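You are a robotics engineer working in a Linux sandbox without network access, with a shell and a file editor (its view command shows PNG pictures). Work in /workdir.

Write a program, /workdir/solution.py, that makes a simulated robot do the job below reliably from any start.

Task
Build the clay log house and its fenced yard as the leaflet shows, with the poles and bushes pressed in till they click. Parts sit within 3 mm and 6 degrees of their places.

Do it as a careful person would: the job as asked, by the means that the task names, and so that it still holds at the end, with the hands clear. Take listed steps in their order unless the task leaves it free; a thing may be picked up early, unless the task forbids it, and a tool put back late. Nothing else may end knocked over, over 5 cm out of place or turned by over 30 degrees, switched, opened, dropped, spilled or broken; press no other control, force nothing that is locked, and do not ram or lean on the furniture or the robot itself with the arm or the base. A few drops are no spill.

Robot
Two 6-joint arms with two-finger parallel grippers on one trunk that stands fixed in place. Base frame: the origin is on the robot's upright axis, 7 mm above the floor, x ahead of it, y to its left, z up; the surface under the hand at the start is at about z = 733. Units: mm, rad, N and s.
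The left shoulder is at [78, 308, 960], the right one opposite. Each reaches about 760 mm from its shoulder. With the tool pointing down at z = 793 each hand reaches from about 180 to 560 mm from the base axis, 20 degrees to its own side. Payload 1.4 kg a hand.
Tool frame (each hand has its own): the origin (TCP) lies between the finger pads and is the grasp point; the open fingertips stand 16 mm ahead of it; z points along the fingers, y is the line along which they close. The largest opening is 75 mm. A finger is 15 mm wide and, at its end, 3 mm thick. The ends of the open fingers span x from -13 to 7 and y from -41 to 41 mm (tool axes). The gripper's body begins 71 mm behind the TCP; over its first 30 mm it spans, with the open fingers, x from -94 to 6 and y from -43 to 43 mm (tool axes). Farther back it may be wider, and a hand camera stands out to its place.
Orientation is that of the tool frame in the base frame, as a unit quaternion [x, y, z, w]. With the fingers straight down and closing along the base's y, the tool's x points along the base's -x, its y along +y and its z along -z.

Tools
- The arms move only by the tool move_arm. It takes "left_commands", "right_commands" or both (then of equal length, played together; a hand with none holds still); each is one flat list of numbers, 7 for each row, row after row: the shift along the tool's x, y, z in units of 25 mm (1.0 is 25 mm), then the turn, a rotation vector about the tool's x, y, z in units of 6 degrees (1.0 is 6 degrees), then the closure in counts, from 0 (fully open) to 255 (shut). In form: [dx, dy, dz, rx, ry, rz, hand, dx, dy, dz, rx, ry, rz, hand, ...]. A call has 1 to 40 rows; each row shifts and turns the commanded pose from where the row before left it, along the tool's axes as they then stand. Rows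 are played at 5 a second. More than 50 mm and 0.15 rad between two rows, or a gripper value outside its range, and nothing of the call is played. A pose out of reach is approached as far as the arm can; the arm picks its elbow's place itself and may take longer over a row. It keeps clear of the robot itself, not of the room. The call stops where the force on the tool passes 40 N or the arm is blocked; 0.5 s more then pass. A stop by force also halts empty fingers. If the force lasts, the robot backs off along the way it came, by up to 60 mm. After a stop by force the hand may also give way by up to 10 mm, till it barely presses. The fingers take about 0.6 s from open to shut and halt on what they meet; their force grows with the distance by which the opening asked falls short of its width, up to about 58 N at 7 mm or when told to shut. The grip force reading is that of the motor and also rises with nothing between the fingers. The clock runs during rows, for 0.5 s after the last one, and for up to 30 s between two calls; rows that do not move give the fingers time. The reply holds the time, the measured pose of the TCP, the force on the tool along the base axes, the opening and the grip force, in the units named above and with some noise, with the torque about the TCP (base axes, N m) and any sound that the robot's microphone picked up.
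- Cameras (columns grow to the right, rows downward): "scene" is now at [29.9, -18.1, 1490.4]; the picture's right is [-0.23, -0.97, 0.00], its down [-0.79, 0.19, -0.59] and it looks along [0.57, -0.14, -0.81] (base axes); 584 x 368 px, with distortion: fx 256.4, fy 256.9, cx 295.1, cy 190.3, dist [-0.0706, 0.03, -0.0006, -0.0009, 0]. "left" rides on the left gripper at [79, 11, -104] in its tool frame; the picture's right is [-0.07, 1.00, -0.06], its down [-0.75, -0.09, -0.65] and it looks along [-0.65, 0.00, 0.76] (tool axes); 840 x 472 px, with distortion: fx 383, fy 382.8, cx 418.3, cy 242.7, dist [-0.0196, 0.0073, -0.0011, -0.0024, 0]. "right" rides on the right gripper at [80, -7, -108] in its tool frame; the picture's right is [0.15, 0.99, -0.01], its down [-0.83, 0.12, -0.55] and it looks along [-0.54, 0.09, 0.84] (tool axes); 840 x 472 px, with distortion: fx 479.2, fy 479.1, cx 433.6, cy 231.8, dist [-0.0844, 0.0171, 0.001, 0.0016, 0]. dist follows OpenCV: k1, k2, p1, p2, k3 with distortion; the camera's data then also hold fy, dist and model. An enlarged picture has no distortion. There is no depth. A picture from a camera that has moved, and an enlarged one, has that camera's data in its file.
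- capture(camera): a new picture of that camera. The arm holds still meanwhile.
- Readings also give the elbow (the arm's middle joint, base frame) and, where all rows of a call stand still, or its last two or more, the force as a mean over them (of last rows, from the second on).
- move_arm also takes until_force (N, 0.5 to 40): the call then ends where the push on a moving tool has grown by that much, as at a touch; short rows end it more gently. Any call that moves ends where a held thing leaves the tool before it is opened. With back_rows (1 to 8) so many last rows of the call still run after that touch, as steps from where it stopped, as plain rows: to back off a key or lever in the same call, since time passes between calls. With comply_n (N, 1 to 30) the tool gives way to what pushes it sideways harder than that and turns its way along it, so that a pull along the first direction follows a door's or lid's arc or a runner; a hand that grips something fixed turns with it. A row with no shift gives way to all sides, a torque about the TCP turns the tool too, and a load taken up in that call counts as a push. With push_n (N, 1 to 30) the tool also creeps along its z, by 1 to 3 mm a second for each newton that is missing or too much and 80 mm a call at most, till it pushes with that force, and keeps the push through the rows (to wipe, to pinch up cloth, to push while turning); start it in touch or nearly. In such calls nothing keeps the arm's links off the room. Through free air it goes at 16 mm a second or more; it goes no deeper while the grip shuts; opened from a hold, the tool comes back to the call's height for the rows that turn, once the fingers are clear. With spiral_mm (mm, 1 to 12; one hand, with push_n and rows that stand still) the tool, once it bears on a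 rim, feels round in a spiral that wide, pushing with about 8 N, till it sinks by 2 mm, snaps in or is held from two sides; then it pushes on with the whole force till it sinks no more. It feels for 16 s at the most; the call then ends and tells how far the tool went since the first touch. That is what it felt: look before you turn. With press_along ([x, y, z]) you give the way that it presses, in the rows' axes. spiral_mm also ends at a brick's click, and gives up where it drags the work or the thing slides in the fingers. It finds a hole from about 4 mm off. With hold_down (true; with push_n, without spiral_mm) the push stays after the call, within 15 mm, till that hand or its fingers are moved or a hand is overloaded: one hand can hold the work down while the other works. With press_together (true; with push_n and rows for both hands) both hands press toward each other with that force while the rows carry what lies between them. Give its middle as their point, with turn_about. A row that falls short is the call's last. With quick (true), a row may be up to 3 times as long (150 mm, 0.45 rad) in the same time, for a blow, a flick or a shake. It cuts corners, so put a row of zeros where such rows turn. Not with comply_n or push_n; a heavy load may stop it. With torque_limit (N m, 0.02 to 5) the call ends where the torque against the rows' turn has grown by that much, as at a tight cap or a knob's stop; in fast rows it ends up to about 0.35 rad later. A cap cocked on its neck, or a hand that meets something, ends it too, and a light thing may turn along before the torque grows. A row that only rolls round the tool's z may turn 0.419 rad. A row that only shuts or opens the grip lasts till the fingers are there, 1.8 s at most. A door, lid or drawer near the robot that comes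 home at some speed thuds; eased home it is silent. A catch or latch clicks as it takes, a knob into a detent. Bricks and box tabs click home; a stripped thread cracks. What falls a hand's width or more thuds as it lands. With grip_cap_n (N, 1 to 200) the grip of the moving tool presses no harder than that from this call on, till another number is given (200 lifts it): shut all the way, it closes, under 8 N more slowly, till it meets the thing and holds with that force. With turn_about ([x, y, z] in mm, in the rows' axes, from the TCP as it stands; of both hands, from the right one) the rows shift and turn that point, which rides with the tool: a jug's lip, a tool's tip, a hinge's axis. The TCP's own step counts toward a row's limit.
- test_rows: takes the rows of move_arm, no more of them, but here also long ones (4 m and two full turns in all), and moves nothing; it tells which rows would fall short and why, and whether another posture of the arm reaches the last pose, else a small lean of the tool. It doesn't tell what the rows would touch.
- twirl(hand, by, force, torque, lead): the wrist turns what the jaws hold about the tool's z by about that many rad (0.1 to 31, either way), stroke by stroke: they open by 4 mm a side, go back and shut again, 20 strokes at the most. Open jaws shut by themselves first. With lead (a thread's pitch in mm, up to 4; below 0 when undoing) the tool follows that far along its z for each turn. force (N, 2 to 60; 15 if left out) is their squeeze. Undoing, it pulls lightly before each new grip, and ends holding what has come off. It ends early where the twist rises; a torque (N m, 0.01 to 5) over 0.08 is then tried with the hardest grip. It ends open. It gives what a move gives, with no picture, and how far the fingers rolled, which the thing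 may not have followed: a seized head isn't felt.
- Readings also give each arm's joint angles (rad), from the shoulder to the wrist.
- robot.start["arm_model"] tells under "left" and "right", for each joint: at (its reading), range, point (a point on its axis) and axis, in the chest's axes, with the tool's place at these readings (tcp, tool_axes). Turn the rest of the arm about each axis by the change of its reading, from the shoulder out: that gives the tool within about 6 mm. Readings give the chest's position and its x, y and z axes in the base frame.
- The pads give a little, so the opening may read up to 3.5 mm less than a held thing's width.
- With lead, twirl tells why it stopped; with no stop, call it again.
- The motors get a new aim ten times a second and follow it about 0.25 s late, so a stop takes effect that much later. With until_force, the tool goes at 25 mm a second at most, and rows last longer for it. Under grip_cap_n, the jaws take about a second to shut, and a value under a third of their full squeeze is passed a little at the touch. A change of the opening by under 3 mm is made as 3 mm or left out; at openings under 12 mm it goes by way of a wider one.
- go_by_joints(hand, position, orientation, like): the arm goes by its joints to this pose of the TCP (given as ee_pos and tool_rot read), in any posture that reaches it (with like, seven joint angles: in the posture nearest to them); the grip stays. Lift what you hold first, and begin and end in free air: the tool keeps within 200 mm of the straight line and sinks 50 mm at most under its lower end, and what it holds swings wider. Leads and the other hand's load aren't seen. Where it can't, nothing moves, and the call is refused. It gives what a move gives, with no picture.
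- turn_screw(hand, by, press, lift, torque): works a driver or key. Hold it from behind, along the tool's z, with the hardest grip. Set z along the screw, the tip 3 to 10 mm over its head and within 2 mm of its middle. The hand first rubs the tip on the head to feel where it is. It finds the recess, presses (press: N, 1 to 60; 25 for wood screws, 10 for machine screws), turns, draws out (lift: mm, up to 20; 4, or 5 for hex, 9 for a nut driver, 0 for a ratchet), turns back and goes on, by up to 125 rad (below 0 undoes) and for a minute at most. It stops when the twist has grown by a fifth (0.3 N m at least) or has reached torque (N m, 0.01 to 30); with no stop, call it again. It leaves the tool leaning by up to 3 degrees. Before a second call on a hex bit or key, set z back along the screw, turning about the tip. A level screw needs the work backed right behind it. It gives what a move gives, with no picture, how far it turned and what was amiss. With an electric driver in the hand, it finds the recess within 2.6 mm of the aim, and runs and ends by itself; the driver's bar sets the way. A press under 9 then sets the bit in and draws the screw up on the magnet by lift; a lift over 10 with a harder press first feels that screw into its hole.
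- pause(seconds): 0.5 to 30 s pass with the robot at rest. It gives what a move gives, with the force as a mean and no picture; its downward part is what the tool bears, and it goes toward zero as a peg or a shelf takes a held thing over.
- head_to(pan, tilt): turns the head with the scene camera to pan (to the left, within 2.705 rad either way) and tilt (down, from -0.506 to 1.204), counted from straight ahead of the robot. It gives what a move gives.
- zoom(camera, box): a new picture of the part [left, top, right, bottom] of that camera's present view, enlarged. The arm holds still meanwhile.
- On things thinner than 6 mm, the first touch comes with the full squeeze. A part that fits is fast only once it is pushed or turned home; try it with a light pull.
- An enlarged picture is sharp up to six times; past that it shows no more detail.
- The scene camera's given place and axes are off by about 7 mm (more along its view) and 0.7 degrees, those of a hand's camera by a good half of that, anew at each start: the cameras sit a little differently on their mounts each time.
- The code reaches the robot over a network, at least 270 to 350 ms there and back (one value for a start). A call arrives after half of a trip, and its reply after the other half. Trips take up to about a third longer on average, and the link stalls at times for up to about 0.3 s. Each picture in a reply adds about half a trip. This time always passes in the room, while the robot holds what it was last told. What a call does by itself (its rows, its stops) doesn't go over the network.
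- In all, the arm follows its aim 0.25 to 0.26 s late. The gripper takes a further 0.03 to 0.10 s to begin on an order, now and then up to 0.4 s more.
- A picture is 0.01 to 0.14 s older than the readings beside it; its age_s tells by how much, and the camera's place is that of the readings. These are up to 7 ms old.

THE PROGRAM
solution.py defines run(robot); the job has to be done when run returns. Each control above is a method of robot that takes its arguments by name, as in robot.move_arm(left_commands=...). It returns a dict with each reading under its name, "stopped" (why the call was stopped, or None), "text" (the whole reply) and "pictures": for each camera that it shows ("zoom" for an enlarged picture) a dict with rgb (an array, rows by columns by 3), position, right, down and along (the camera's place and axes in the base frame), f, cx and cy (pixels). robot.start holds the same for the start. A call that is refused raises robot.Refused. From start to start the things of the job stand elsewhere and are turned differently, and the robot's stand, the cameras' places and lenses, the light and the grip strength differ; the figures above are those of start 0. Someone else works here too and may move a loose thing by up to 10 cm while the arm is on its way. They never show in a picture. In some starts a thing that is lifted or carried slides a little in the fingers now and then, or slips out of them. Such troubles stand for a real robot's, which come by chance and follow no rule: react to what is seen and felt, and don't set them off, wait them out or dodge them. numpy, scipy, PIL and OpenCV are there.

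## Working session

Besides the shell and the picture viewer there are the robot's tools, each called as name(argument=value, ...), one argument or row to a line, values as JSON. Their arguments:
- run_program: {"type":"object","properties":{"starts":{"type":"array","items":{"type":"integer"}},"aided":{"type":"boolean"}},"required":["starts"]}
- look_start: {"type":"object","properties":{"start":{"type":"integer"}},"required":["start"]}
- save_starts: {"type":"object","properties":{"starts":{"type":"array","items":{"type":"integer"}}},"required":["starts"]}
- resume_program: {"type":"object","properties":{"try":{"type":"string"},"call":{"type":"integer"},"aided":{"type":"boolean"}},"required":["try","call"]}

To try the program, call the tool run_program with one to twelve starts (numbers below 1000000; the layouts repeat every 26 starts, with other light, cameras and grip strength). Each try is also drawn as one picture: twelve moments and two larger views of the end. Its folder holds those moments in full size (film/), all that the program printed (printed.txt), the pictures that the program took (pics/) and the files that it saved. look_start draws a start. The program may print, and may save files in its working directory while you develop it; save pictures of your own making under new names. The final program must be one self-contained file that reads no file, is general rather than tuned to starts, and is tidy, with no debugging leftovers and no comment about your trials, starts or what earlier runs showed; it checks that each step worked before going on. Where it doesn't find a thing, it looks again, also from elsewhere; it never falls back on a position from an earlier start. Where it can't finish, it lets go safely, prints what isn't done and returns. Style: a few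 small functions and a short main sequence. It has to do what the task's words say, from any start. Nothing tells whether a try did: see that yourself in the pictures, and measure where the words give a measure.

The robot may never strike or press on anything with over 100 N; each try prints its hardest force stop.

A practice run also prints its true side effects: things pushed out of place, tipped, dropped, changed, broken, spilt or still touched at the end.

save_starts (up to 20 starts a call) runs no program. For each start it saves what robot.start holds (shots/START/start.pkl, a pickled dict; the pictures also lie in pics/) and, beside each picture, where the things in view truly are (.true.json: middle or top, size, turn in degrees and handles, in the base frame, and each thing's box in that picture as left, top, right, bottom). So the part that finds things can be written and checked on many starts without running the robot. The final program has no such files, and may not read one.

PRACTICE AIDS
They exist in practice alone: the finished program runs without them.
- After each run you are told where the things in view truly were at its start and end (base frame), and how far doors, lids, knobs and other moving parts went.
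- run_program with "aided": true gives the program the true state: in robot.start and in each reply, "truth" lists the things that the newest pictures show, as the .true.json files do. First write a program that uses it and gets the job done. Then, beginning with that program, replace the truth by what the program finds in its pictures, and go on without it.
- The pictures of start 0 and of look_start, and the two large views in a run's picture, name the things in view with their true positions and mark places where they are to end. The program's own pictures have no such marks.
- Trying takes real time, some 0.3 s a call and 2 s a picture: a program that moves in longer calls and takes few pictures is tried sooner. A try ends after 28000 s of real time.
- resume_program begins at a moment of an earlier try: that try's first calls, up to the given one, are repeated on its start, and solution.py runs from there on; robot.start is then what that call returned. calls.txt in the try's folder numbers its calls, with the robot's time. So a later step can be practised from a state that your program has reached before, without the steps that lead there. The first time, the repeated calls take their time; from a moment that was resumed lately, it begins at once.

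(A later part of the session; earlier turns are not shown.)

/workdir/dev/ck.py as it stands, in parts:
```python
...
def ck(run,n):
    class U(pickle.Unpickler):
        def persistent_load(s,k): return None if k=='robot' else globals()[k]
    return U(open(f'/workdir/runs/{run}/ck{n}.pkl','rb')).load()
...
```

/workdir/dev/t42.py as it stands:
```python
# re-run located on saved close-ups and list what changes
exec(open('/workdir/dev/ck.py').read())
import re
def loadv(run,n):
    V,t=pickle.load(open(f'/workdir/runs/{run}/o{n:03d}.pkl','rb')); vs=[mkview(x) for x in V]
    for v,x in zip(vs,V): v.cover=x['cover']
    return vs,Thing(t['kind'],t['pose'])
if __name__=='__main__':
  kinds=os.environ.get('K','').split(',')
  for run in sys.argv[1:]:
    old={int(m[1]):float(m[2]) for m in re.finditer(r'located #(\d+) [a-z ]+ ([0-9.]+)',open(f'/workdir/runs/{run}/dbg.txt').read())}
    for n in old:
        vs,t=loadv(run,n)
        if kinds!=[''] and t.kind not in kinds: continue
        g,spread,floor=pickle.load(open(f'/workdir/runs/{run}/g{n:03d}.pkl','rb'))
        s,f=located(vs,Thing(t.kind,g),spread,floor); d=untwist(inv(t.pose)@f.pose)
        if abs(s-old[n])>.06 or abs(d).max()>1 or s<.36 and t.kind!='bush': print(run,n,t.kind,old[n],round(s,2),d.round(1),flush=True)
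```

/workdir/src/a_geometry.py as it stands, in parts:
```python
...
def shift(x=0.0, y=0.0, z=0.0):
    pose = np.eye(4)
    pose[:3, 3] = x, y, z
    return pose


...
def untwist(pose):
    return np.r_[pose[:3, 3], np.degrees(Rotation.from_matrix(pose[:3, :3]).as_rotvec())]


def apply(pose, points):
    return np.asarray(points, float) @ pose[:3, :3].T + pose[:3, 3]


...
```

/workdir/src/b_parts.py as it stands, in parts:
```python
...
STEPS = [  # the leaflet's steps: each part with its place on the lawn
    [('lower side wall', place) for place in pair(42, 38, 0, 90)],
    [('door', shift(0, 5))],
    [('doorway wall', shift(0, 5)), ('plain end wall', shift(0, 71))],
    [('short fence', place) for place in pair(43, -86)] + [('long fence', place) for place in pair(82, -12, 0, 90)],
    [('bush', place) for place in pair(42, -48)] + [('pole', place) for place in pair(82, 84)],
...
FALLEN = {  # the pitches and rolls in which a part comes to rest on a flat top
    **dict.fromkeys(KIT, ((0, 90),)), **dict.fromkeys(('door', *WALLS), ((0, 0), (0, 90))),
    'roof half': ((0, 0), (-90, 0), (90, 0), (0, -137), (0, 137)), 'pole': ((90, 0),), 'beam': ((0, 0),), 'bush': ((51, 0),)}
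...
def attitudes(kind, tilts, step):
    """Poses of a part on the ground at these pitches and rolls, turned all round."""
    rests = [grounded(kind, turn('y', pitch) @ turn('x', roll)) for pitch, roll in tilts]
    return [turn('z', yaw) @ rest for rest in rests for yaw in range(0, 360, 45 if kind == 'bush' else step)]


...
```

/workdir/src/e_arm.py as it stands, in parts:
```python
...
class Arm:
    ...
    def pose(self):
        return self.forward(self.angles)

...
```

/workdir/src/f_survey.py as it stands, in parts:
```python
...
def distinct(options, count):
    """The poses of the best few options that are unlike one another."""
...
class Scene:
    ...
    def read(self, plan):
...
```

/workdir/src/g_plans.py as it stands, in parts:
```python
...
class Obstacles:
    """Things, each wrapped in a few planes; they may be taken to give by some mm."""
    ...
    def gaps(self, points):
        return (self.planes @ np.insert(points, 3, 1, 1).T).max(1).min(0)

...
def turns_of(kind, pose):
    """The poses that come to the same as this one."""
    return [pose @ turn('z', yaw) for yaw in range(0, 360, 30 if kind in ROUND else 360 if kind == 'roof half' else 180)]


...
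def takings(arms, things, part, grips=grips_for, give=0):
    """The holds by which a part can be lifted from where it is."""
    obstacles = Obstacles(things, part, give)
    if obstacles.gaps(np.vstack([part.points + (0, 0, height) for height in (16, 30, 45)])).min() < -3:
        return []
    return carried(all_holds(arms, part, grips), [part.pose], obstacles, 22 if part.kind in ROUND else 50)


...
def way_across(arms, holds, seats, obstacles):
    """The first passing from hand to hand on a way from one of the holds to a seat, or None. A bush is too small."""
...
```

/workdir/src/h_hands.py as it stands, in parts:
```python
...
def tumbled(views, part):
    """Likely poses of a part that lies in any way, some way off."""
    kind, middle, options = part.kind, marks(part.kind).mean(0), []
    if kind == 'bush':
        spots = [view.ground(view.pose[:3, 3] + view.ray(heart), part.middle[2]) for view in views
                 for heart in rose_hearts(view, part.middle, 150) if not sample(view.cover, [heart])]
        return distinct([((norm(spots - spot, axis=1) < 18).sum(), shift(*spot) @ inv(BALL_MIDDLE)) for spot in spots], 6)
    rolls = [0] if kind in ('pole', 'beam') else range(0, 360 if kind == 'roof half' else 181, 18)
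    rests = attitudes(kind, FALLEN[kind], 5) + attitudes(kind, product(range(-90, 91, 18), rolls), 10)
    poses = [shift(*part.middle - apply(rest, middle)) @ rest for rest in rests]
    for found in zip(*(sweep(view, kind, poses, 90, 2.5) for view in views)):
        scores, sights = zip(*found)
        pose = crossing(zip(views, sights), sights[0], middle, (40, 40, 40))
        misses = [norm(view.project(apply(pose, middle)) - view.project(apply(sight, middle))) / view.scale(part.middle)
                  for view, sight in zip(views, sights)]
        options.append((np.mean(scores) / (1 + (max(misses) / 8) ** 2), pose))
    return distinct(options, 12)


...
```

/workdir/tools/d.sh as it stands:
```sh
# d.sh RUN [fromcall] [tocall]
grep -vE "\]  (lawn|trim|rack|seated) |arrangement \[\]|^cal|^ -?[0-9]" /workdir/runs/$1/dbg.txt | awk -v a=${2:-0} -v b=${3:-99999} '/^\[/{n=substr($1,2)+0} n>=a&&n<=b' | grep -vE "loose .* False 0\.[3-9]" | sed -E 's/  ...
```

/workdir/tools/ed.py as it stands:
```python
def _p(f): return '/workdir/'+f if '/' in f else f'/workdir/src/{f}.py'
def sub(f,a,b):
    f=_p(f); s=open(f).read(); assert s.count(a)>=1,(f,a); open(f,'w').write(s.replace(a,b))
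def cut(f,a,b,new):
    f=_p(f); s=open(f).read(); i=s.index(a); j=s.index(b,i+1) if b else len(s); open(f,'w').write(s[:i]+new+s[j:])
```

```bash
cd /workdir && W=170 tools/d.sh 043_start45 | grep -v ckpt | awk '/DROPPED door/{f=1} /===== doorway/{f=0} /DROPPED long/{f=1} /===== bush/{f=0} f' | grep -vE "landed|probed|pushed|surveyed; missing \[\]" | sed -E 's/( 0\.[0-9]{2}){3,}//' | head -90; echo; W=170 tools/d.sh 043_start55 | grep -v ckpt | awk '/DROPPED short/{f=1} /DROPPED pole/{f=0} f' | grep -vE "landed|probed|pushed|surveyed; missing \[\]" | sed -E 's/( 0\.[0-9]{2}){3,}//' | head -90
```

```text
[409] DROPPED door 0.0 [561.4 -332.2 857.2]
[409] TROUBLE Trouble('the held thing left the tool') _dropping < place_part | 
[419] sought #19 door 0.65 [588.4 -336.1 759.2 70.7 -59.6 -55.1] true[-4.4 4.4 -6.7] yaw 1 tilt 90/88
[434] arrangement [('yard rack', array([-30, -10]))]
[434] ===== drag yard rack [-30 -10] right short fence [-30 -10.]
[440] located #20 short fence 0.61 [0.5 -3 -2.5 -2.1 0.1 1 ] true[-77.5 3.5 3.6] yaw -0 tilt 0/1
[443] gripped [-0.7 -0.9 0.5 -0 -0 -0.2] 5.5
[446] hauled [-30 -10.] [-33.7 -11.4 0.1 -0.7 1.3 -0.6] [2.3, 0.7, 1.5]
[466] loose door True 0.46 [554.9 -348.7 754.4]
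[470] located #21 door 0.43 [5.8 -6 2.7 -3.7 -2 1.7] true[-2.2 3.4 -0.6] yaw -1 tilt 90/89
[478] gripped [-1.9 0.1 3.6 0.1 0.5 0.1] 32.8
[479] fetched door right 2.09
[494] located #22 door 0.47 [2.3 -0 0.5 0.2 1.2 1.9] true[3.8 -0.1 1.2] yaw -1 tilt 90/91
[499] gripped [1 -1 0.3 -0.1 -0.2 -0.3] 32.8
[500] fetched door right 0.65
[514] located #23 door 0.48 [1.6 0.2 0.3 0.1 -1.4 1.8] true[2.7 0.2 0.7] yaw -1 tilt 90/91
[518] gripped [1.2 -0.8 -1.2 -0.2 -0.2 -0.1] 33.0
[519] fetched door right 0.64
[533] located #24 door 0.5 [0 -0.2 -0.3 -0.3 0.3 1.8] true[3.1 0.2 0.4] yaw -1 tilt 90/90
[542] gripped [-1.8 0.3 -0.7 0 0.3 0 ] 32.8
[543] fetched door right 0.65
[558] located #25 door 0.5 [-0.3 -0.2 0.3 -0.5 0 1.5] true[3.4 0.4 0.7] yaw -1 tilt 90/90
[563] gripped [-0.5 -1.6 0.2 0.1 -0.1 -0.2] 32.8
[564] fetched door right 0.65
[570] TROUBLE Stuck('the door does not come to lie handily') place_part | 
[575] sought #26 door 0.41 [259.4 -280.2 747.7 77 52.4 40.4] true[0.6 2.7 1.4] yaw -1 tilt 90/91
[596] located #27 door 0.48 [-2.2 3.1 -0.3 -0.9 -0.5 -0.9] true[3 -0.5 1.7] yaw -1 tilt 90/90
[602] gripped [1.1 0.4 0.8 0.2 -0.3 -0.1] 32.8
[603] fetched door right 0.63
[618] located #28 door 0.46 [0.5 0.1 0.6 -0.5 0.1 1.9] true[2.9 -0.3 0.9] yaw -1 tilt 90/90
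[622] gripped [-1 -0.4 -0.4 -0.1 0 -0.3] 32.8
[623] fetched door right 0.61
[637] located #29 door 0.51 [-0.2 -0.7 0.2 -0.5 -0.1 2 ] true[2.7 0.3 0.6] yaw -1 tilt 90/90
[640] gripped [-2 -0.1 -0.7 -0.2 0.5 0 ] 32.8
[641] fetched door right 0.6
[655] located #30 door 0.5 [-0.7 -0.5 0.1 -0.4 0.3 1.7] true[2.4 0.2 0.8] yaw -1 tilt 90/90
[659] gripped [-0.6 -0.3 -0.5 -0.2 0.2 -0 ] 32.8
[660] fetched door right 0.6
[674] located #31 door 0.49 [-0.1 -0.6 0.4 -0.8 -0.4 1.6] true[3.3 0.3 0.8] yaw -1 tilt 90/90
[677] gripped [-1.4 -0.1 -1.1 -0 0.7 0.1] 33.0
[678] fetched door right 0.6
[684] TROUBLE Stuck('the door does not come to lie handily') place_part | 
[689] sought #32 door 0.39 [276.9 -289.2 747.9 41.8 -93.3 -82.9] true[-1 2.6 -0.2] yaw -1 tilt 90/90
[710] located #33 door 0.5 [2.1 2.2 0.5 -0.2 0.3 -0.5] true[-3.1 0.4 -0.7] yaw -1 tilt 90/90
[719] gripped [-1.6 -0.8 -0.1 -0.1 0.2 -0.1] 32.8
[720] fetched door right 0.61
[737] located #34 door 0.49 [-0.3 -0.3 -3.1 -0.8 -1.8 4.8] true[4.6 -1.9 4.4] yaw 1 tilt 90/89
[745] gripped [1 0.2 2.4 0.1 -0.4 -0.3] 0.0
[745] TROUBLE Lost('the fingers miss the door') grasp < take < fetch < place_part | 
[754] sought #35 door 0.42 [248.6 -267.7 747.8 67.6 52.1 37.4] true[2.3 1.9 1.6] yaw 3 tilt 90/83
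[775] located #36 door 0.5 [-1.2 2.1 0.5 1.7 1.5 1.6] true[3.3 0 1.2] yaw 1 tilt 90/85
[778] gripped [-3.2 -1.1 0.3 -0.2 1 -0.2] 33.0
[779] fetched door right 0.66
[794] located #37 door 0.48 [0.6 -0.9 0.2 -0.2 0.5 1.6] true[3.3 0.3 0.5] yaw -1 tilt 90/90
[799] gripped [-1.3 -0.5 -0.5 -0.2 0.4 -0.1] 32.8
[800] fetched door right 0.64
[814] located #38 door 0.48 [-0.6 0 0.2 -0.6 -0 1.7] true[3 -0 0.4] yaw -1 tilt 90/90
[819] gripped [-0 0.1 0.1 -0 -0.3 0 ] 32.8
[820] fetched door right 0.64
[834] located #39 door 0.47 [-0.4 -1.1 0.6 -0.6 -0.2 1.8] true[3.5 0.5 0.8] yaw -1 tilt 90/90
[840] gripped [-0.9 -0.8 -0.1 -0.1 0.1 -0.1] 32.8
[841] fetched door right 0.64
[855] located #40 door 0.52 [0.5 -0.5 0.3 0 0.6 2.1] true[2.8 0.9 0.9] yaw -2 tilt 90/91
[861] gripped [-0.6 -1.4 -0.1 -0.4 0.3 0 ] 32.8
[862] fetched door right 0.63
[868] TROUBLE Stuck('the door does not come to lie handily') place_part | 
[873] sought #41 door 0.49 [275.6 -287.9 747.5 52.4 -92.8 -89.7] true[-1.8 2.9 -1.6] yaw -0 tilt 90/92
[894] located #42 door 0.49 [1.4 2.3 0.6 -1.6 0.6 -1.2] true[-3.3 0.4 -2.2] yaw -1 tilt 90/90
[904] gripped [-2.3 0 0.9 -0.2 0.5 0 ] 33.0
[905] fetched door right 3.68
[917] located #43 door 0.57 [-0.2 -1.3 0.4 -0.1 0.1 0.2] true[3.7 1.8 1 ] yaw -1 tilt 90/91
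[925] gripped [-2.5 0.3 4.6 0.3 1.1 -0 ] 18.7
[926] ===== pass right [340 130 970 -0 -54.1 171.7]
[932] located #44 door 0.26 [2.9 6.1 -3.8 0.1 -1.3 4.9] true[-3.2 -1.8 -0.7] yaw -4 tilt 34/35
[937] gripped [1.5 0.5 -1 0.1 -0.3 0.2] 18.9
[942] ===== pass left [430 0 970 -0 -54.1 171.7]
[948] located #45 door 0.63 [0.3 -0.9 -2.1 -0.5 -0.2 -0.7] true[-0.7 -0.2 0.2] yaw -3 tilt 34/35
[951] gripped [-1 0.5 0.3 0.1 0.6 -0.3] 5.1
[956] fetched door right 0.1
[962] located #46 door 0.5 [-0.9 0 -1 0.1 0.3 0.2] true[-0 -0.6 0.3] yaw -1 tilt 13/13
[974] located #47 door 0.64 [0.4 -0.1 -0.4 0.3 0.1 0.6] true[-0.4 -0.7 0.4] yaw -2 tilt 0/0
[1343] DROPPED long fence 0.0 [509 -276.2 857.2]
[1343] TROUBLE Trouble('the held thing left the tool') _dropping < place_part | 
[1353] sought #75 long fence 0.56 [502.9 -261.1 759.6 0.6 0.2 108.7] true[-0.3 -2 2.1] yaw -2 tilt 0/1
[1368] TROUBLE Stuck('no long fence can be brought to its place') next_move < <lambda> < fetch < place_part | 
[1372] sought #76 long fence 0.24 [482.2 -181.8 770.2 -46.8 -94.3 -94.9] true[6.7 -4.6 9.8] yaw 15 tilt 0/89
[1374] sought #77 long fence 0.34 [470.8 -181.2 801.6 106.1 141.7 -2.2] true[20.2 8.7 15.9] yaw 1 tilt 0/177
[1394] located #78 long fence 0.66 [0 -2.5 -2.6 2.3 -0.2 0.3] true[0.7 1.2 3 ] yaw -1 tilt 0/1
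[1401] gripped [-0.4 -0.6 1.1 -0 -0 -0.1] 5.5
[1402] fetched long fence right 0.3

[500] DROPPED short fence 0.0 [384 -255 852.4]
[500] TROUBLE Trouble('the held thing left the tool') _dropping < place_part | 
[510] sought #30 short fence 0.59 [385.1 -250.9 753.9 -1.6 1.6 -94.1] true[0 2.1 2.1] yaw -0 tilt 0/2
[531] located #31 short fence 0.64 [0.3 -0.7 0.7 0.6 0.2 0.2] true[-0.4 3 1.4] yaw -1 tilt 0/1
[537] gripped [-0.7 0.4 -0.7 -0 0.1 0.1] 46.2
[538] fetched short fence right 1.72
[552] located #32 short fence 0.1 [5.3 -0 9.4 -0.6 0.6 -2.5] true[-81.5 -4.8 -11.5] yaw 2 tilt 0/4
[552] TROUBLE Lost('the short fence is not where it was') examine < fetch < place_part | 
[557] sought #33 short fence 0.37 [394.9 -158.2 763.6 83.1 36.9 -50.2] true[-2.2 2.1 3.6] yaw 7 tilt 0/87
[577] located #34 short fence 0.3 [-1.7 1.4 1.3 -1.1 2.1 1.6] true[-1 0.5 2.2] yaw 4 tilt 0/88
[580] gripped [-1.4 -0.2 -2.6 -0.3 0.2 0 ] 0.0
[580] TROUBLE Lost('the fingers miss the short fence') grasp < take < fetch < place_part | 
[589] sought #35 short fence 0.11 [377.5 -123.2 763.4 47.7 -125.2 -49.7] true[29.2 -31.7 -43.2] yaw 35 tilt 0/125
[591] sought #36 short fence 0.22 [391.3 -160.9 763 72 43 -43.1] true[-1.4 2.1 2.3] yaw 4 tilt 0/81
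[606] loose short fence True 0.47 [359.4 -462.5 754 ]
[611] located #37 short fence 0.53 [-0.2 -3.1 -4.4 1 0.5 1.2] true[0.5 1.9 3.9] yaw -1 tilt 0/2
[615] gripped [-0.4 0.4 -0.3 -0.1 0.2 0.1] 5.3
[616] fetched short fence right 1.64
[620] located #38 short fence 0.67 [0.5 -0.4 0.8 0.2 -0.1 0.1] true[0.5 0.1 0.8] yaw -0 tilt 1/1
[631] located #39 short fence 0.62 [-0.2 0.2 0.4 0.4 -0 -0.5] true[0.2 0.1 0.1] yaw -0 tilt 0/0
[631] ===== short fence
[638] located #40 short fence 0.58 [-0.7 -1.8 -7.3 0.5 0 -0.6] true[1 2 5.6] yaw -1 tilt 90/89
[642] gripped [-1.6 0.3 0.1 0.2 0.3 -0.3] 46.2
[643] ===== pass right [430 0 970 0 54.1 171.7]
[649] located #41 short fence 0.62 [2.8 -1.5 4.8 2.1 1.2 -0 ] true[-1 -0.4 -3.4] yaw -1 tilt 38/38
[652] gripped [-0.2 -1.4 -2.1 -0.1 0.3 -0.1] 5.6
[657] fetched short fence left 0.01
[662] located #42 short fence 0.68 [-0.8 0.2 -5.2 -0.2 -1.2 -0.3] true[-0.3 0.4 0.5] yaw 0 tilt 2/2
[677] located #43 short fence 0.69 [0.1 -0.1 -0.1 -0.1 -0.2 0.2] true[-0.6 0.8 0.9] yaw -0 tilt 1/1
[690] located #44 short fence 0.67 [0.3 0.4 0.6 0.4 -0.3 -0.1] true[-0.6 0.5 -0.1] yaw 0 tilt 0/1
[690] ===== long fence
[695] located #45 long fence 0.64 [4.1 -3.6 -2.6 2 -0.2 0.6] true[-3.6 3 2 ] yaw -1 tilt 0/1
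[698] gripped [-0.2 0.7 -0.1 -0.1 0.3 -0 ] 5.3
[699] fetched long fence right 0.11
[702] DROPPED long fence 0.0 [430.6 -314.4 852.4]
[702] TROUBLE Trouble('the held thing left the tool') _dropping < place_part | 
[712] sought #46 long fence 0.66 [434.2 -300.7 752.9 0.6 1.2 85.9] true[1.3 -1.8 3 ] yaw -0 tilt 0/1
[727] TROUBLE Stuck('no long fence can be brought to its place') next_move < <lambda> < fetch < place_part | 
[731] sought #47 long fence 0.19 [367.2 -352 765.4 107.2 116.3 61.8] true[35.7 53.2 47.1] yaw -16 tilt 0/136
[733] sought #48 long fence 0.43 [440.2 -197.8 755.1 0.3 0.7 86.2] true[3.5 -3.7 0.8] yaw -1 tilt 0/1
[748] TROUBLE Stuck('no long fence can be brought to its place') next_move < <lambda> < fetch < place_part | 
[752] sought #49 long fence 0.11 [387.4 -136.5 761.7 16.5 -39.6 -10.4] true[61.6 -49.1 -32.7] yaw 14 tilt 0/43
[754] sought #50 long fence 0.13 [405 -118.8 773 46.3 -5.7 20.9] true[14.2 -65.8 41.3] yaw -21 tilt 0/46
[769] loose long fence True 0.03 [488.4 -16.6 753 ]
[769] surveyed; missing ['long fence'] wall [676 5.9]
[777] loose long fence True 0.05 [483.5 -173.5 751.6]
[787] loose long fence True 0.04 [451.6 -174.3 754.3]
[788] arrangement [('lawn', array([-32., -9.])), ('wall rack', array([-30, -20]))]
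[788] ===== drag lawn [-32 -9.1] left short fence [-32 -9.1]
[796] gripped [-0.5 -1 -0.8 -0.2 0.6 0.1] 7.3
[799] hauled [-32 -9.1] [-32.8 -9.4 1 -0.2 0.8 -1.2] [8.9, 1.8, 0.1]
[805] arrangement [('wall rack', array([-30, -20]))]
[805] ===== drag wall rack [-30 -20] left gable [-30 -20.]
[809] located #51 gable 0.73 [5.5 1.3 -0 0 -1.2 0 ] true[-7.1 -3.4 1.2] yaw -0 tilt 0/1
[815] gripped [0 0.9 2.7 0 -0.1 0.1] 9.9
[818] hauled [-30 -20.] [-33.4 -20.8 -0.1 -0.4 0.5 0.1] [2.7, 2.2, 0.9]
[838] loose long fence True 0.02 [449.2 -171.6 752.8]
[844] located #52 long fence 0.62 [2.2 -2.9 -1.9 3.1 -0.8 -0 ] true[-0.9 3.1 1.3] yaw 0 tilt 0/1
[850] gripped [-1.6 -1.5 -1.5 -0.3 0.1 -0.1] 5.9
[851] fetched long fence right 0.8
[857] located #53 long fence 0.59 [-0.9 -0.1 -0.6 -0.3 0.2 0.1] true[-0.6 -0.5 0 ] yaw -1 tilt 1/1
[872] located #54 long fence 0.65 [-0.1 0.2 0.6 1 -0.4 -0.2] true[-0.9 0.3 -0.1] yaw 0 tilt 0/1
[872] ===== long fence
[881] located #55 long fence 0.6 [1.3 -3 -3.9 -2.4 -0.1 -0.1] true[-1.4 1.6 3.4] yaw -1 tilt 0/1
[887] gripped [-0.8 -0.7 -0.4 0 -0 0 ] 5.6
[888] fetched long fence right 3.23
[894] located #56 long fence 0.65 [-1.2 -0 0 0.3 0 0.1] true[0.4 -0.2 0.3] yaw -0 tilt 1/1
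[905] located #57 long fence 0.6 [0 0.2 0.9 1.2 -0.2 0.1] true[-0.1 -0.2 -0.4] yaw -0 tilt 0/1
[905] ===== bush
[911] located #58 bush 0.6 [-1.5 -6.1 -2.1 -35.9 -9.1 -0 ] 0.41 0.50 
[915] gripped [-1.2 -0 -0.1 0 0.5 0.1] 20.8
[916] fetched bush left 2.69
[919] DROPPED bush 0.0 [262.3 230.6 852.4]
[919] TROUBLE Trouble('the held thing left the tool') _dropping < place_part | 
[929] sought #59 bush 0.35 [237.5 206.6 763.9 131.1 55.8 -67.8] 
[950] located #60 bush 0.6 [4.2 -8.5 2 -53.5 -27 -0 ] 0.45 0.38 
[956] gripped [-1.4 -0.8 0 -0.1 0.4 -0.2] 20.8
[957] fetched bush right 4.51
[972] located #61 bush 0.6 [-2.7 -0.1 -1.4 0.3 0.6 -0 ] 0.43 0.49 
[977] gripped [-0.6 0.3 -0.6 0 -0.1 -0 ] 21.1
[978] fetched bush right 3.73
[982] located #62 bush 0.6 [0.6 0.2 -0.7 -0.8 -0 -0 ] 0.48 
[997] ===== bush
[1004] located #63 bush 0 [-0 0 0 -0 0 -0.] 0.00 0.00 
[1004] located #64 upturned bush 0.57 [6.2 2.6 5.3 -1.1 -0.9 -0 ] 
[1010] gripped [-1.4 -0.1 0 0.1 0.5 0.1] 21.1
[1011] fetched bush left 0.59
[1024] located #65 bush 0 [-0 -0 0 0 -0 -0.] 0.00 0.00 
[1024] located #66 upturned bush 0.53 [-3.1 1.1 2 1.4 2.5 0 ] 
[1032] gripped [-0.4 -0.7 0.1 -0.1 -0.1 -0.1] 21.1
```

```bash
cd /workdir && cat dev/ck.py | head -30; cat > dev/t60.py <<'E'
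exec(open('/workdir/dev/ck.py').read())
for run,n in (('043_start45',1368),('043_start55',727),('043_start55',748)):
    sc,hands=ck(run,n)
    for p in sc.parts:
        if 'fence' in p.kind:
            print(p.kind,untwist(p.pose).round(1),[len(takings(hands,sc.things,p,any_grips,g)) for g in (0,3,6)])
            for o in sc.things:
                if o is not p:
                    g=Obstacles([o]).gaps(np.vstack([p.points+(0,0,h) for h in (16,30,45)])).min()
                    if g<0: print('   ',o.kind,g,untwist(o.pose).round())
sc,hands=ck('043_start45',570)
p=next(p for p in sc.parts if p.kind=='door'); kind,place=list(chain(*STEPS))[len(sc.built)]; seats=turns_of(kind,sc.lawn.pose@place)
H=takings(hands,sc.things,p,any_grips); ob=Obstacles(sc.things,p)
for h in H[:40]:
    t0=time.time(); w=way_across(hands,[h],seats,ob)
    print(round(h.cost,1),h.arm.name,h.grip.width,h.grip.opening,h.grip.pose[:3,3].round(),h.grip.pose[:3,2].round(1),bool(w),round(time.time()-t0,1))
E
python3 dev/t60.py
```

```text
# load a checkpoint offline: sc,hands=ck('034_start0',724)
exec(open('/workdir/dev/env.py').read())
class Spy: pass
def DBG(*a): print(*a) if VERB else 0
VERB=0
def LOCATED(*a): pass
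def SOUGHT(*a): pass
def ck(run,n):
    class U(pickle.Unpickler):
        def persistent_load(s,k): return None if k=='robot' else globals()[k]
    return U(open(f'/workdir/runs/{run}/ck{n}.pkl','rb')).load()
def log(run): return pickle.load(open(f'/workdir/runs/{run}/log.pkl','rb'))['replies']
long fence [ 502.9 -261.1  759.6    0.6    0.2  108.7] [0, 0, 0]
    long fence -1.9649571050201189 [ 508. -259.  761.   -0.    0.  -72.]
long fence [ 507.5 -259.1  761.2   -0.2    0.3  -72.5] [0, 0, 0]
    long fence -0.7753732717778234 [ 503. -261.  760.    1.    0.  109.]
long fence [ 434.2 -300.7  752.9    0.6    1.2   85.9] [0, 0, 0]
    long fence -1.7927564093239141 [ 438. -298.  756.    0.    0.  -94.]
long fence [ 438.1 -298.   756.2    0.1    0.4  -93.9] [0, 0, 0]
    long fence -1.2400083546132237 [ 434. -301.  753.    1.    1.   86.]
long fence [ 440.2 -197.8  755.1    0.3    0.7   86.2] [0, 0, 0]
long fence [ 445.6 -193.2  756.2   -0.6    1.5  -94. ] [0, 0, 0]
3.4 right 34 50 [-3. 12.  9.] [ 0.3 -1.   0. ] False 1.9
3.7 right 34 50 [-7. 12.  9.] [ 0.5 -0.9 -0. ] False 0.2
8.3 right 34 40 [-3. 12.  9.] [ 0.3 -1.   0. ] False 0.4
8.6 right 34 40 [-7. 12.  9.] [ 0.5 -0.9 -0. ] False 0.2
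```

```bash
cd /workdir && cp -r src /tmp/src_bak9 && cat > /tmp/e.py <<'E'
exec(open('/workdir/tools/ed.py').read())
sub('h_hands','''    rests = attitudes(kind, FALLEN[kind], 5) + attitudes(kind, product(range(-90, 91, 18), rolls), 10)
    poses = [shift(*part.middle - apply(rest, middle)) @ rest for rest in rests]
''','''    flat, leaning = attitudes(kind, FALLEN[kind], 5), attitudes(kind, product(range(-90, 91, 18), rolls), 10)
    poses = [shift(*part.middle - apply(rest, middle)) @ rest for rest in flat + leaning]
''')
sub('h_hands','''    return distinct(options, 12)
''','''    return distinct(options[:len(flat)], 8) + distinct(options[len(flat):], 10)
''')
E
python3 /tmp/e.py; python3 dev/t45.py 043_start52:4 043_start52:11 043_start55:35 043_start55:36 043_start56:38 043_start56:39 043_start53:44 2>&1 | cut -c1-220 | tail -40
```

```text
043_start52:4 lower side wall -0.21 0.45 0.38 0.39 0.39 0.10 0.16 0.19 -0.06 0.41 -0.41 0.37 -0.39 0.34 0.32 0.40 0.37 0.32 0.37 [ 477.61 -305.18  753.86] [ 1.    0.08 -0.01] 18s
043_start52:11 lower side wall 0.49 0.68 0.47 0.43 0.20 -0.17 -0.07 -0.15 -0.16 -0.41 -0.45 -0.30 0.49 0.47 -0.30 0.43 -0.44 0.44 -0.35 [ 449.47 -301.88  754.24] [ 0.99  0.11 -0.  ] 19s
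043_start55:35 short fence 0.19 -0.20 -0.21 -0.20 -0.20 0.20 -0.18 0.21 -0.19 -0.19 0.27 -0.24 -0.24 -0.17 -0.30 -0.32 -0.34 -0.35 0.24 [414.93 -95.98 779.73] [-0.78 -0.6   0.19] 20s
043_start55:36 short fence 0.24 0.15 0.13 0.14 0.14 -0.14 -0.14 0.10 -0.12 0.25 0.23 0.30 0.23 0.29 -0.25 -0.28 0.25 0.29 -0.23 [ 342.61 -114.82  771.48] [ 0.84  0.43 -0.34] 20s
043_start56:38 short fence 0.16 0.43 0.36 0.12 0.35 0.33 0.17 0.15 -0.13 0.21 0.31 0.21 0.31 0.27 0.29 0.29 0.19 0.28 0.32 [572.12 428.64 765.1 ] [ 0.93  0.38 -0.03] 20s
043_start56:39 short fence 0.11 0.40 0.33 0.14 -0.15 0.20 0.19 0.19 0.12 0.23 0.34 0.26 0.20 0.30 0.28 0.19 0.28 0.26 0.26 [574.44 428.32 764.63] [0.91 0.41 0.01] 20s
043_start53:44 long fence 0.21 0.50 0.45 0.19 0.17 0.17 0.22 -0.17 0.14 -0.20 -0.24 -0.26 -0.25 -0.26 -0.25 -0.24 0.29 -0.23 -0.23 [ 493.3  -312.97  750.22] [0.99 0.11 0.01] 22s
```

View /workdir/v/a.png

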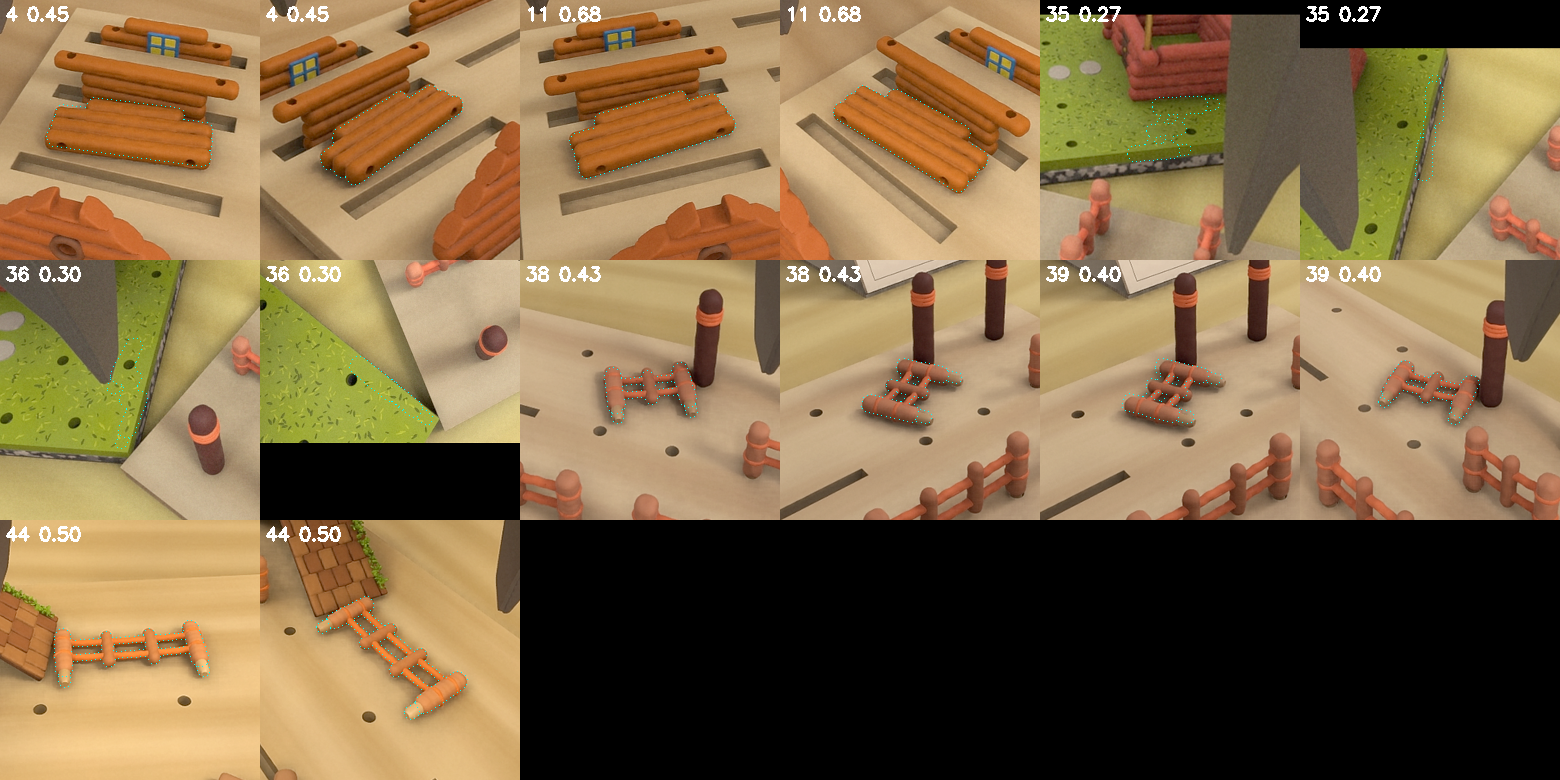

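```bash
cd /workdir && for r in 45 53 54 55 56; do W=150 tools/d.sh 043_start$r | grep -v ckpt | grep -B4 "not where it was" | grep -vE "surveyed|TROUBLE|bush" | sed "s/^/$r /"; done | head -70
```

```text
45 [1045] located #53 plain end wall 0.78 [-1.6 0.5 -0.1 -0.2 -0.5 -0.3] 0.78 0.78 0.78 0.78 true[-5.4 0.5 4.9] yaw -0 tilt 90/89
45 [1049] gripped [-2.2 -1.1 -1.3 -0.1 0.5 -0 ] 35.4
45 [1050] ===== pass left [340 -130 970 34.8 4.6 14.5]
45 [1055] located #54 plain end wall 0.3 [-3.4 -4.3 -3.3 -1.7 -0 0.1] 0.31 0.10 0.31 0.18 true[1.4 1.5 -0.1] yaw -2 tilt 38/35
45 [1073] ===== pass left [340 -130 970 34.8 4.6 14.5]
45 [1077] located #55 plain end wall 0.28 [-4 -3.7 -3.3 -1 0.7 0.6] 0.28 0.21 0.29 0.27 true[1.2 1.4 -0.4] yaw -2 tilt 36/34
45 --
45 [1227] located #66 short fence 0.57 [-0.7 -0.2 -0.2 -1.2 -0.3 -0.2] 0.57 0.57 0.57 0.57 true[-0.5 1.7 1.2] yaw -1 tilt 90/90
45 [1230] gripped [-0.2 -0.2 0.5 0 0.3 -0.1] 46.0
45 [1231] ===== pass right [430 0 970 0 54.1 171.7]
45 [1235] located #67 short fence 0.29 [0.6 -1.2 1.1 0.1 -0.6 -0.3] 0.29 0.09 0.29 0.09 true[1.1 1.3 0.1] yaw -0 tilt 35/35
45 [1253] ===== pass right [430 0 970 0 54.1 171.7]
45 [1257] located #68 short fence 0.29 [0.8 0 0.6 0.2 -0.9 -0.3] 0.29 0.11 0.29 0.07 true[0.2 0.4 -0.2] yaw 0 tilt 36/35
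45 --
45 [1855] located #110 window wall 0.76 [1.1 -0.8 -0.3 -0.8 -0 -0 ] 0.76 0.76 0.76 0.76 true[-2.6 0.4 4.7] yaw 0 tilt 90/89
45 [1858] gripped [-1.3 1.1 0.7 0.1 0.3 -0.1] 26.4
45 [1859] ===== pass left [340 -130 970 35 0 0.]
45 [1864] located #111 window wall 0.33 [-4.7 -4 -3.1 0 1.3 0.6] 0.32 0.07 0.34 0.16 true[1.4 1 -0.3] yaw -2 tilt 36/35
45 [1882] ===== pass left [340 -130 970 35 0 0.]
45 [1886] located #112 window wall 0.33 [-5.1 -2.9 -1.6 -0.3 -0.1 0.8] 0.32 0.07 0.34 0.38 true[3.7 0.8 -1.6] yaw -1 tilt 36/34
45 --
45 [2279] located #144 roof half 0.41 [1.1 0.4 0.8 0.9 -0.3 -0.7] 0.42 0.42 0.41 0.41 0.41 true[-0 -0.4 0.1] yaw 1 tilt 0/1
45 [2280] located #145 roof half 0.41 [1.4 0.5 0.9 1.1 -0.5 -1 ] 0.41 0.41 0.42 0.41 0.40 0.41 true[-0.2 -0.4 -0.1] yaw 1 tilt 0/1
45 [2280] ===== roof half
45 [2288] located #146 roof half 0.05 [0.1 -0.2 -0.4 0.3 0.1 -0.7] 0.05 0.06 0.05 0.06 true[-330.5 74.8 4.3] yaw 7 tilt 0/3
53 [95] hauled [-51.9 11.6] [-53.9 13 -0.8 0.5 1 0.2] [12.2, 0.1, -0.2]
53 [101] arrangement [('yard rack', array([-80, 0]))]
53 [101] ===== aside roof half
53 [105] located #1 roof half 0.18 [-15.2 2.6 -0.8 0.8 0.3 -8.3] 0.10 0.21 0.16 0.11 true[11.2 -6.5 -10.7] yaw 4 tilt 6/5
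53 --
53 [281] located #12 lower side wall 0.63 [-4.5 -4.6 5.3 -2.4 -2.6 -2.6] 0.30 0.69 0.69 0.69 true[-1.8 -0 2.7] yaw -0 tilt 90/90
53 [285] gripped [-0.4 -1 1.2 -0 0.2 -0.1] 35.3
53 [286] ===== pass left [340 0 970 34.8 4.6 14.5]
53 [291] located #13 lower side wall 0.34 [-0 -1.5 -1.8 -0.6 -0.5 -0.2] 0.34 0.00 0.34 0.13 true[0.6 -0.8 1 ] yaw 0 tilt 36/35
53 --
53 [933] pushed 18 [-3.4 3.2 -4.1 0.3 0.7 0.2] [-0.7, 1.7, 14.7] ['heard: snap']
54 [502] located #28 plain end wall 0.68 [-2.6 0.8 -0.9 -0.2 0.7 0.4] 0.54 0.54 0.68 0.68 true[-1.2 2.3 0.3] yaw 1 tilt 90/88
54 [508] gripped [-1.9 -0.6 0.1 -0.4 0 0.1] 35.3
54 [509] ===== pass left [430 -130 970 0 0 0.]
54 [514] located #29 plain end wall 0.31 [-1.4 -2.6 0.8 1.1 -5.6 -0.3] 0.32 0.14 0.33 0.34 true[3.9 2.1 -3.1] yaw 0 tilt 2/7
55 [531] located #31 short fence 0.64 [0.3 -0.7 0.7 0.6 0.2 0.2] 0.64 0.64 0.64 0.64 true[-0.4 3 1.4] yaw -1 tilt 0/1
55 [537] gripped [-0.7 0.4 -0.7 -0 0.1 0.1] 46.2
55 [538] fetched short fence right 1.72
55 [552] located #32 short fence 0.1 [5.3 -0 9.4 -0.6 0.6 -2.5] 0.09 0.10 0.10 0.13 true[-81.5 -4.8 -11.5] yaw 2 tilt 0/4
55 --
55 [1442] located #97 gable 0.72 [1.9 0.3 2.4 -0.9 0.1 -0.4] 0.72 0.72 0.72 0.72 true[6.5 -0 -3.6] yaw 0 tilt 90/91
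55 [1448] gripped [-1.9 0.1 -0.7 -0 0.4 0.1] 62.4
55 [1449] ===== pass left [340 0 970 34.8 -4.6 -14.5]
55 [1454] located #98 gable 0.31 [3.5 0.3 -0.6 0.2 1.1 -0.5] 0.30 0.00 0.31 0.27 true[-3.7 -1.3 -1.6] yaw -1 tilt 36/36
55 [1473] ===== pass left [340 0 970 34.8 -4.6 -14.5]
55 [1478] located #99 gable 0.28 [1.9 -1 -1.5 0.5 0.1 -0.6] 0.29 0.00 0.29 0.26 true[-2.8 -1.2 0.6] yaw -0 tilt 36/36
55 --
55 [1515] located #101 gable 0.72 [-0.7 4.2 0.8 3.9 -0.1 0.5] 0.76 0.76 0.76 0.76 true[3.3 0.7 3.2] yaw -1 tilt 90/88
55 [1519] gripped [-2.8 -0.1 0.8 0 0.7 -0 ] 62.4
55 [1520] ===== pass left [430 0 970 0 0 30.]
55 [1525] located #102 gable 0.3 [-0.1 -3 -0.2 1.7 -0.7 -1.2] 0.30 0.20 0.25 0.47 true[-1 3.7 0.1] yaw -1 tilt 2/2
55 --
55 [1748] ===== push wall rack [39.2 23.1]
55 [1757] hauled [39.2 23.1] [44.6 25.2 2.2 0.8 -1.6 0.3] [-1.4, -1.8, 1.1]
55 [1763] ===== back [('yard rack', array([138., 114., 0., 0., 0., 3.]))]
55 [1763] ===== drag lawn [40.8 28.9] left pole [40.8 28.9]
56 [604] located #32 plain end wall 0.67 [-0.2 -2.5 0.9 -0.1 -0.5 -0.2] 0.68 0.68 0.68 0.68 true[1.3 1.3 2.7] yaw -1 tilt 90/90
56 [607] gripped [-1.7 -0 -0.7 0.1 0.1 0.1] 35.2
56 [608] ===== pass right [340 130 970 6.6 49.8 157.9]
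56 [612] located #33 plain end wall 0.32 [5.7 -2.7 -3.6 -1.3 -0.5 -0.1] 0.31 0.05 0.33 0.25 true[-3.6 -1.2 -0.3] yaw 1 tilt 37/35
```

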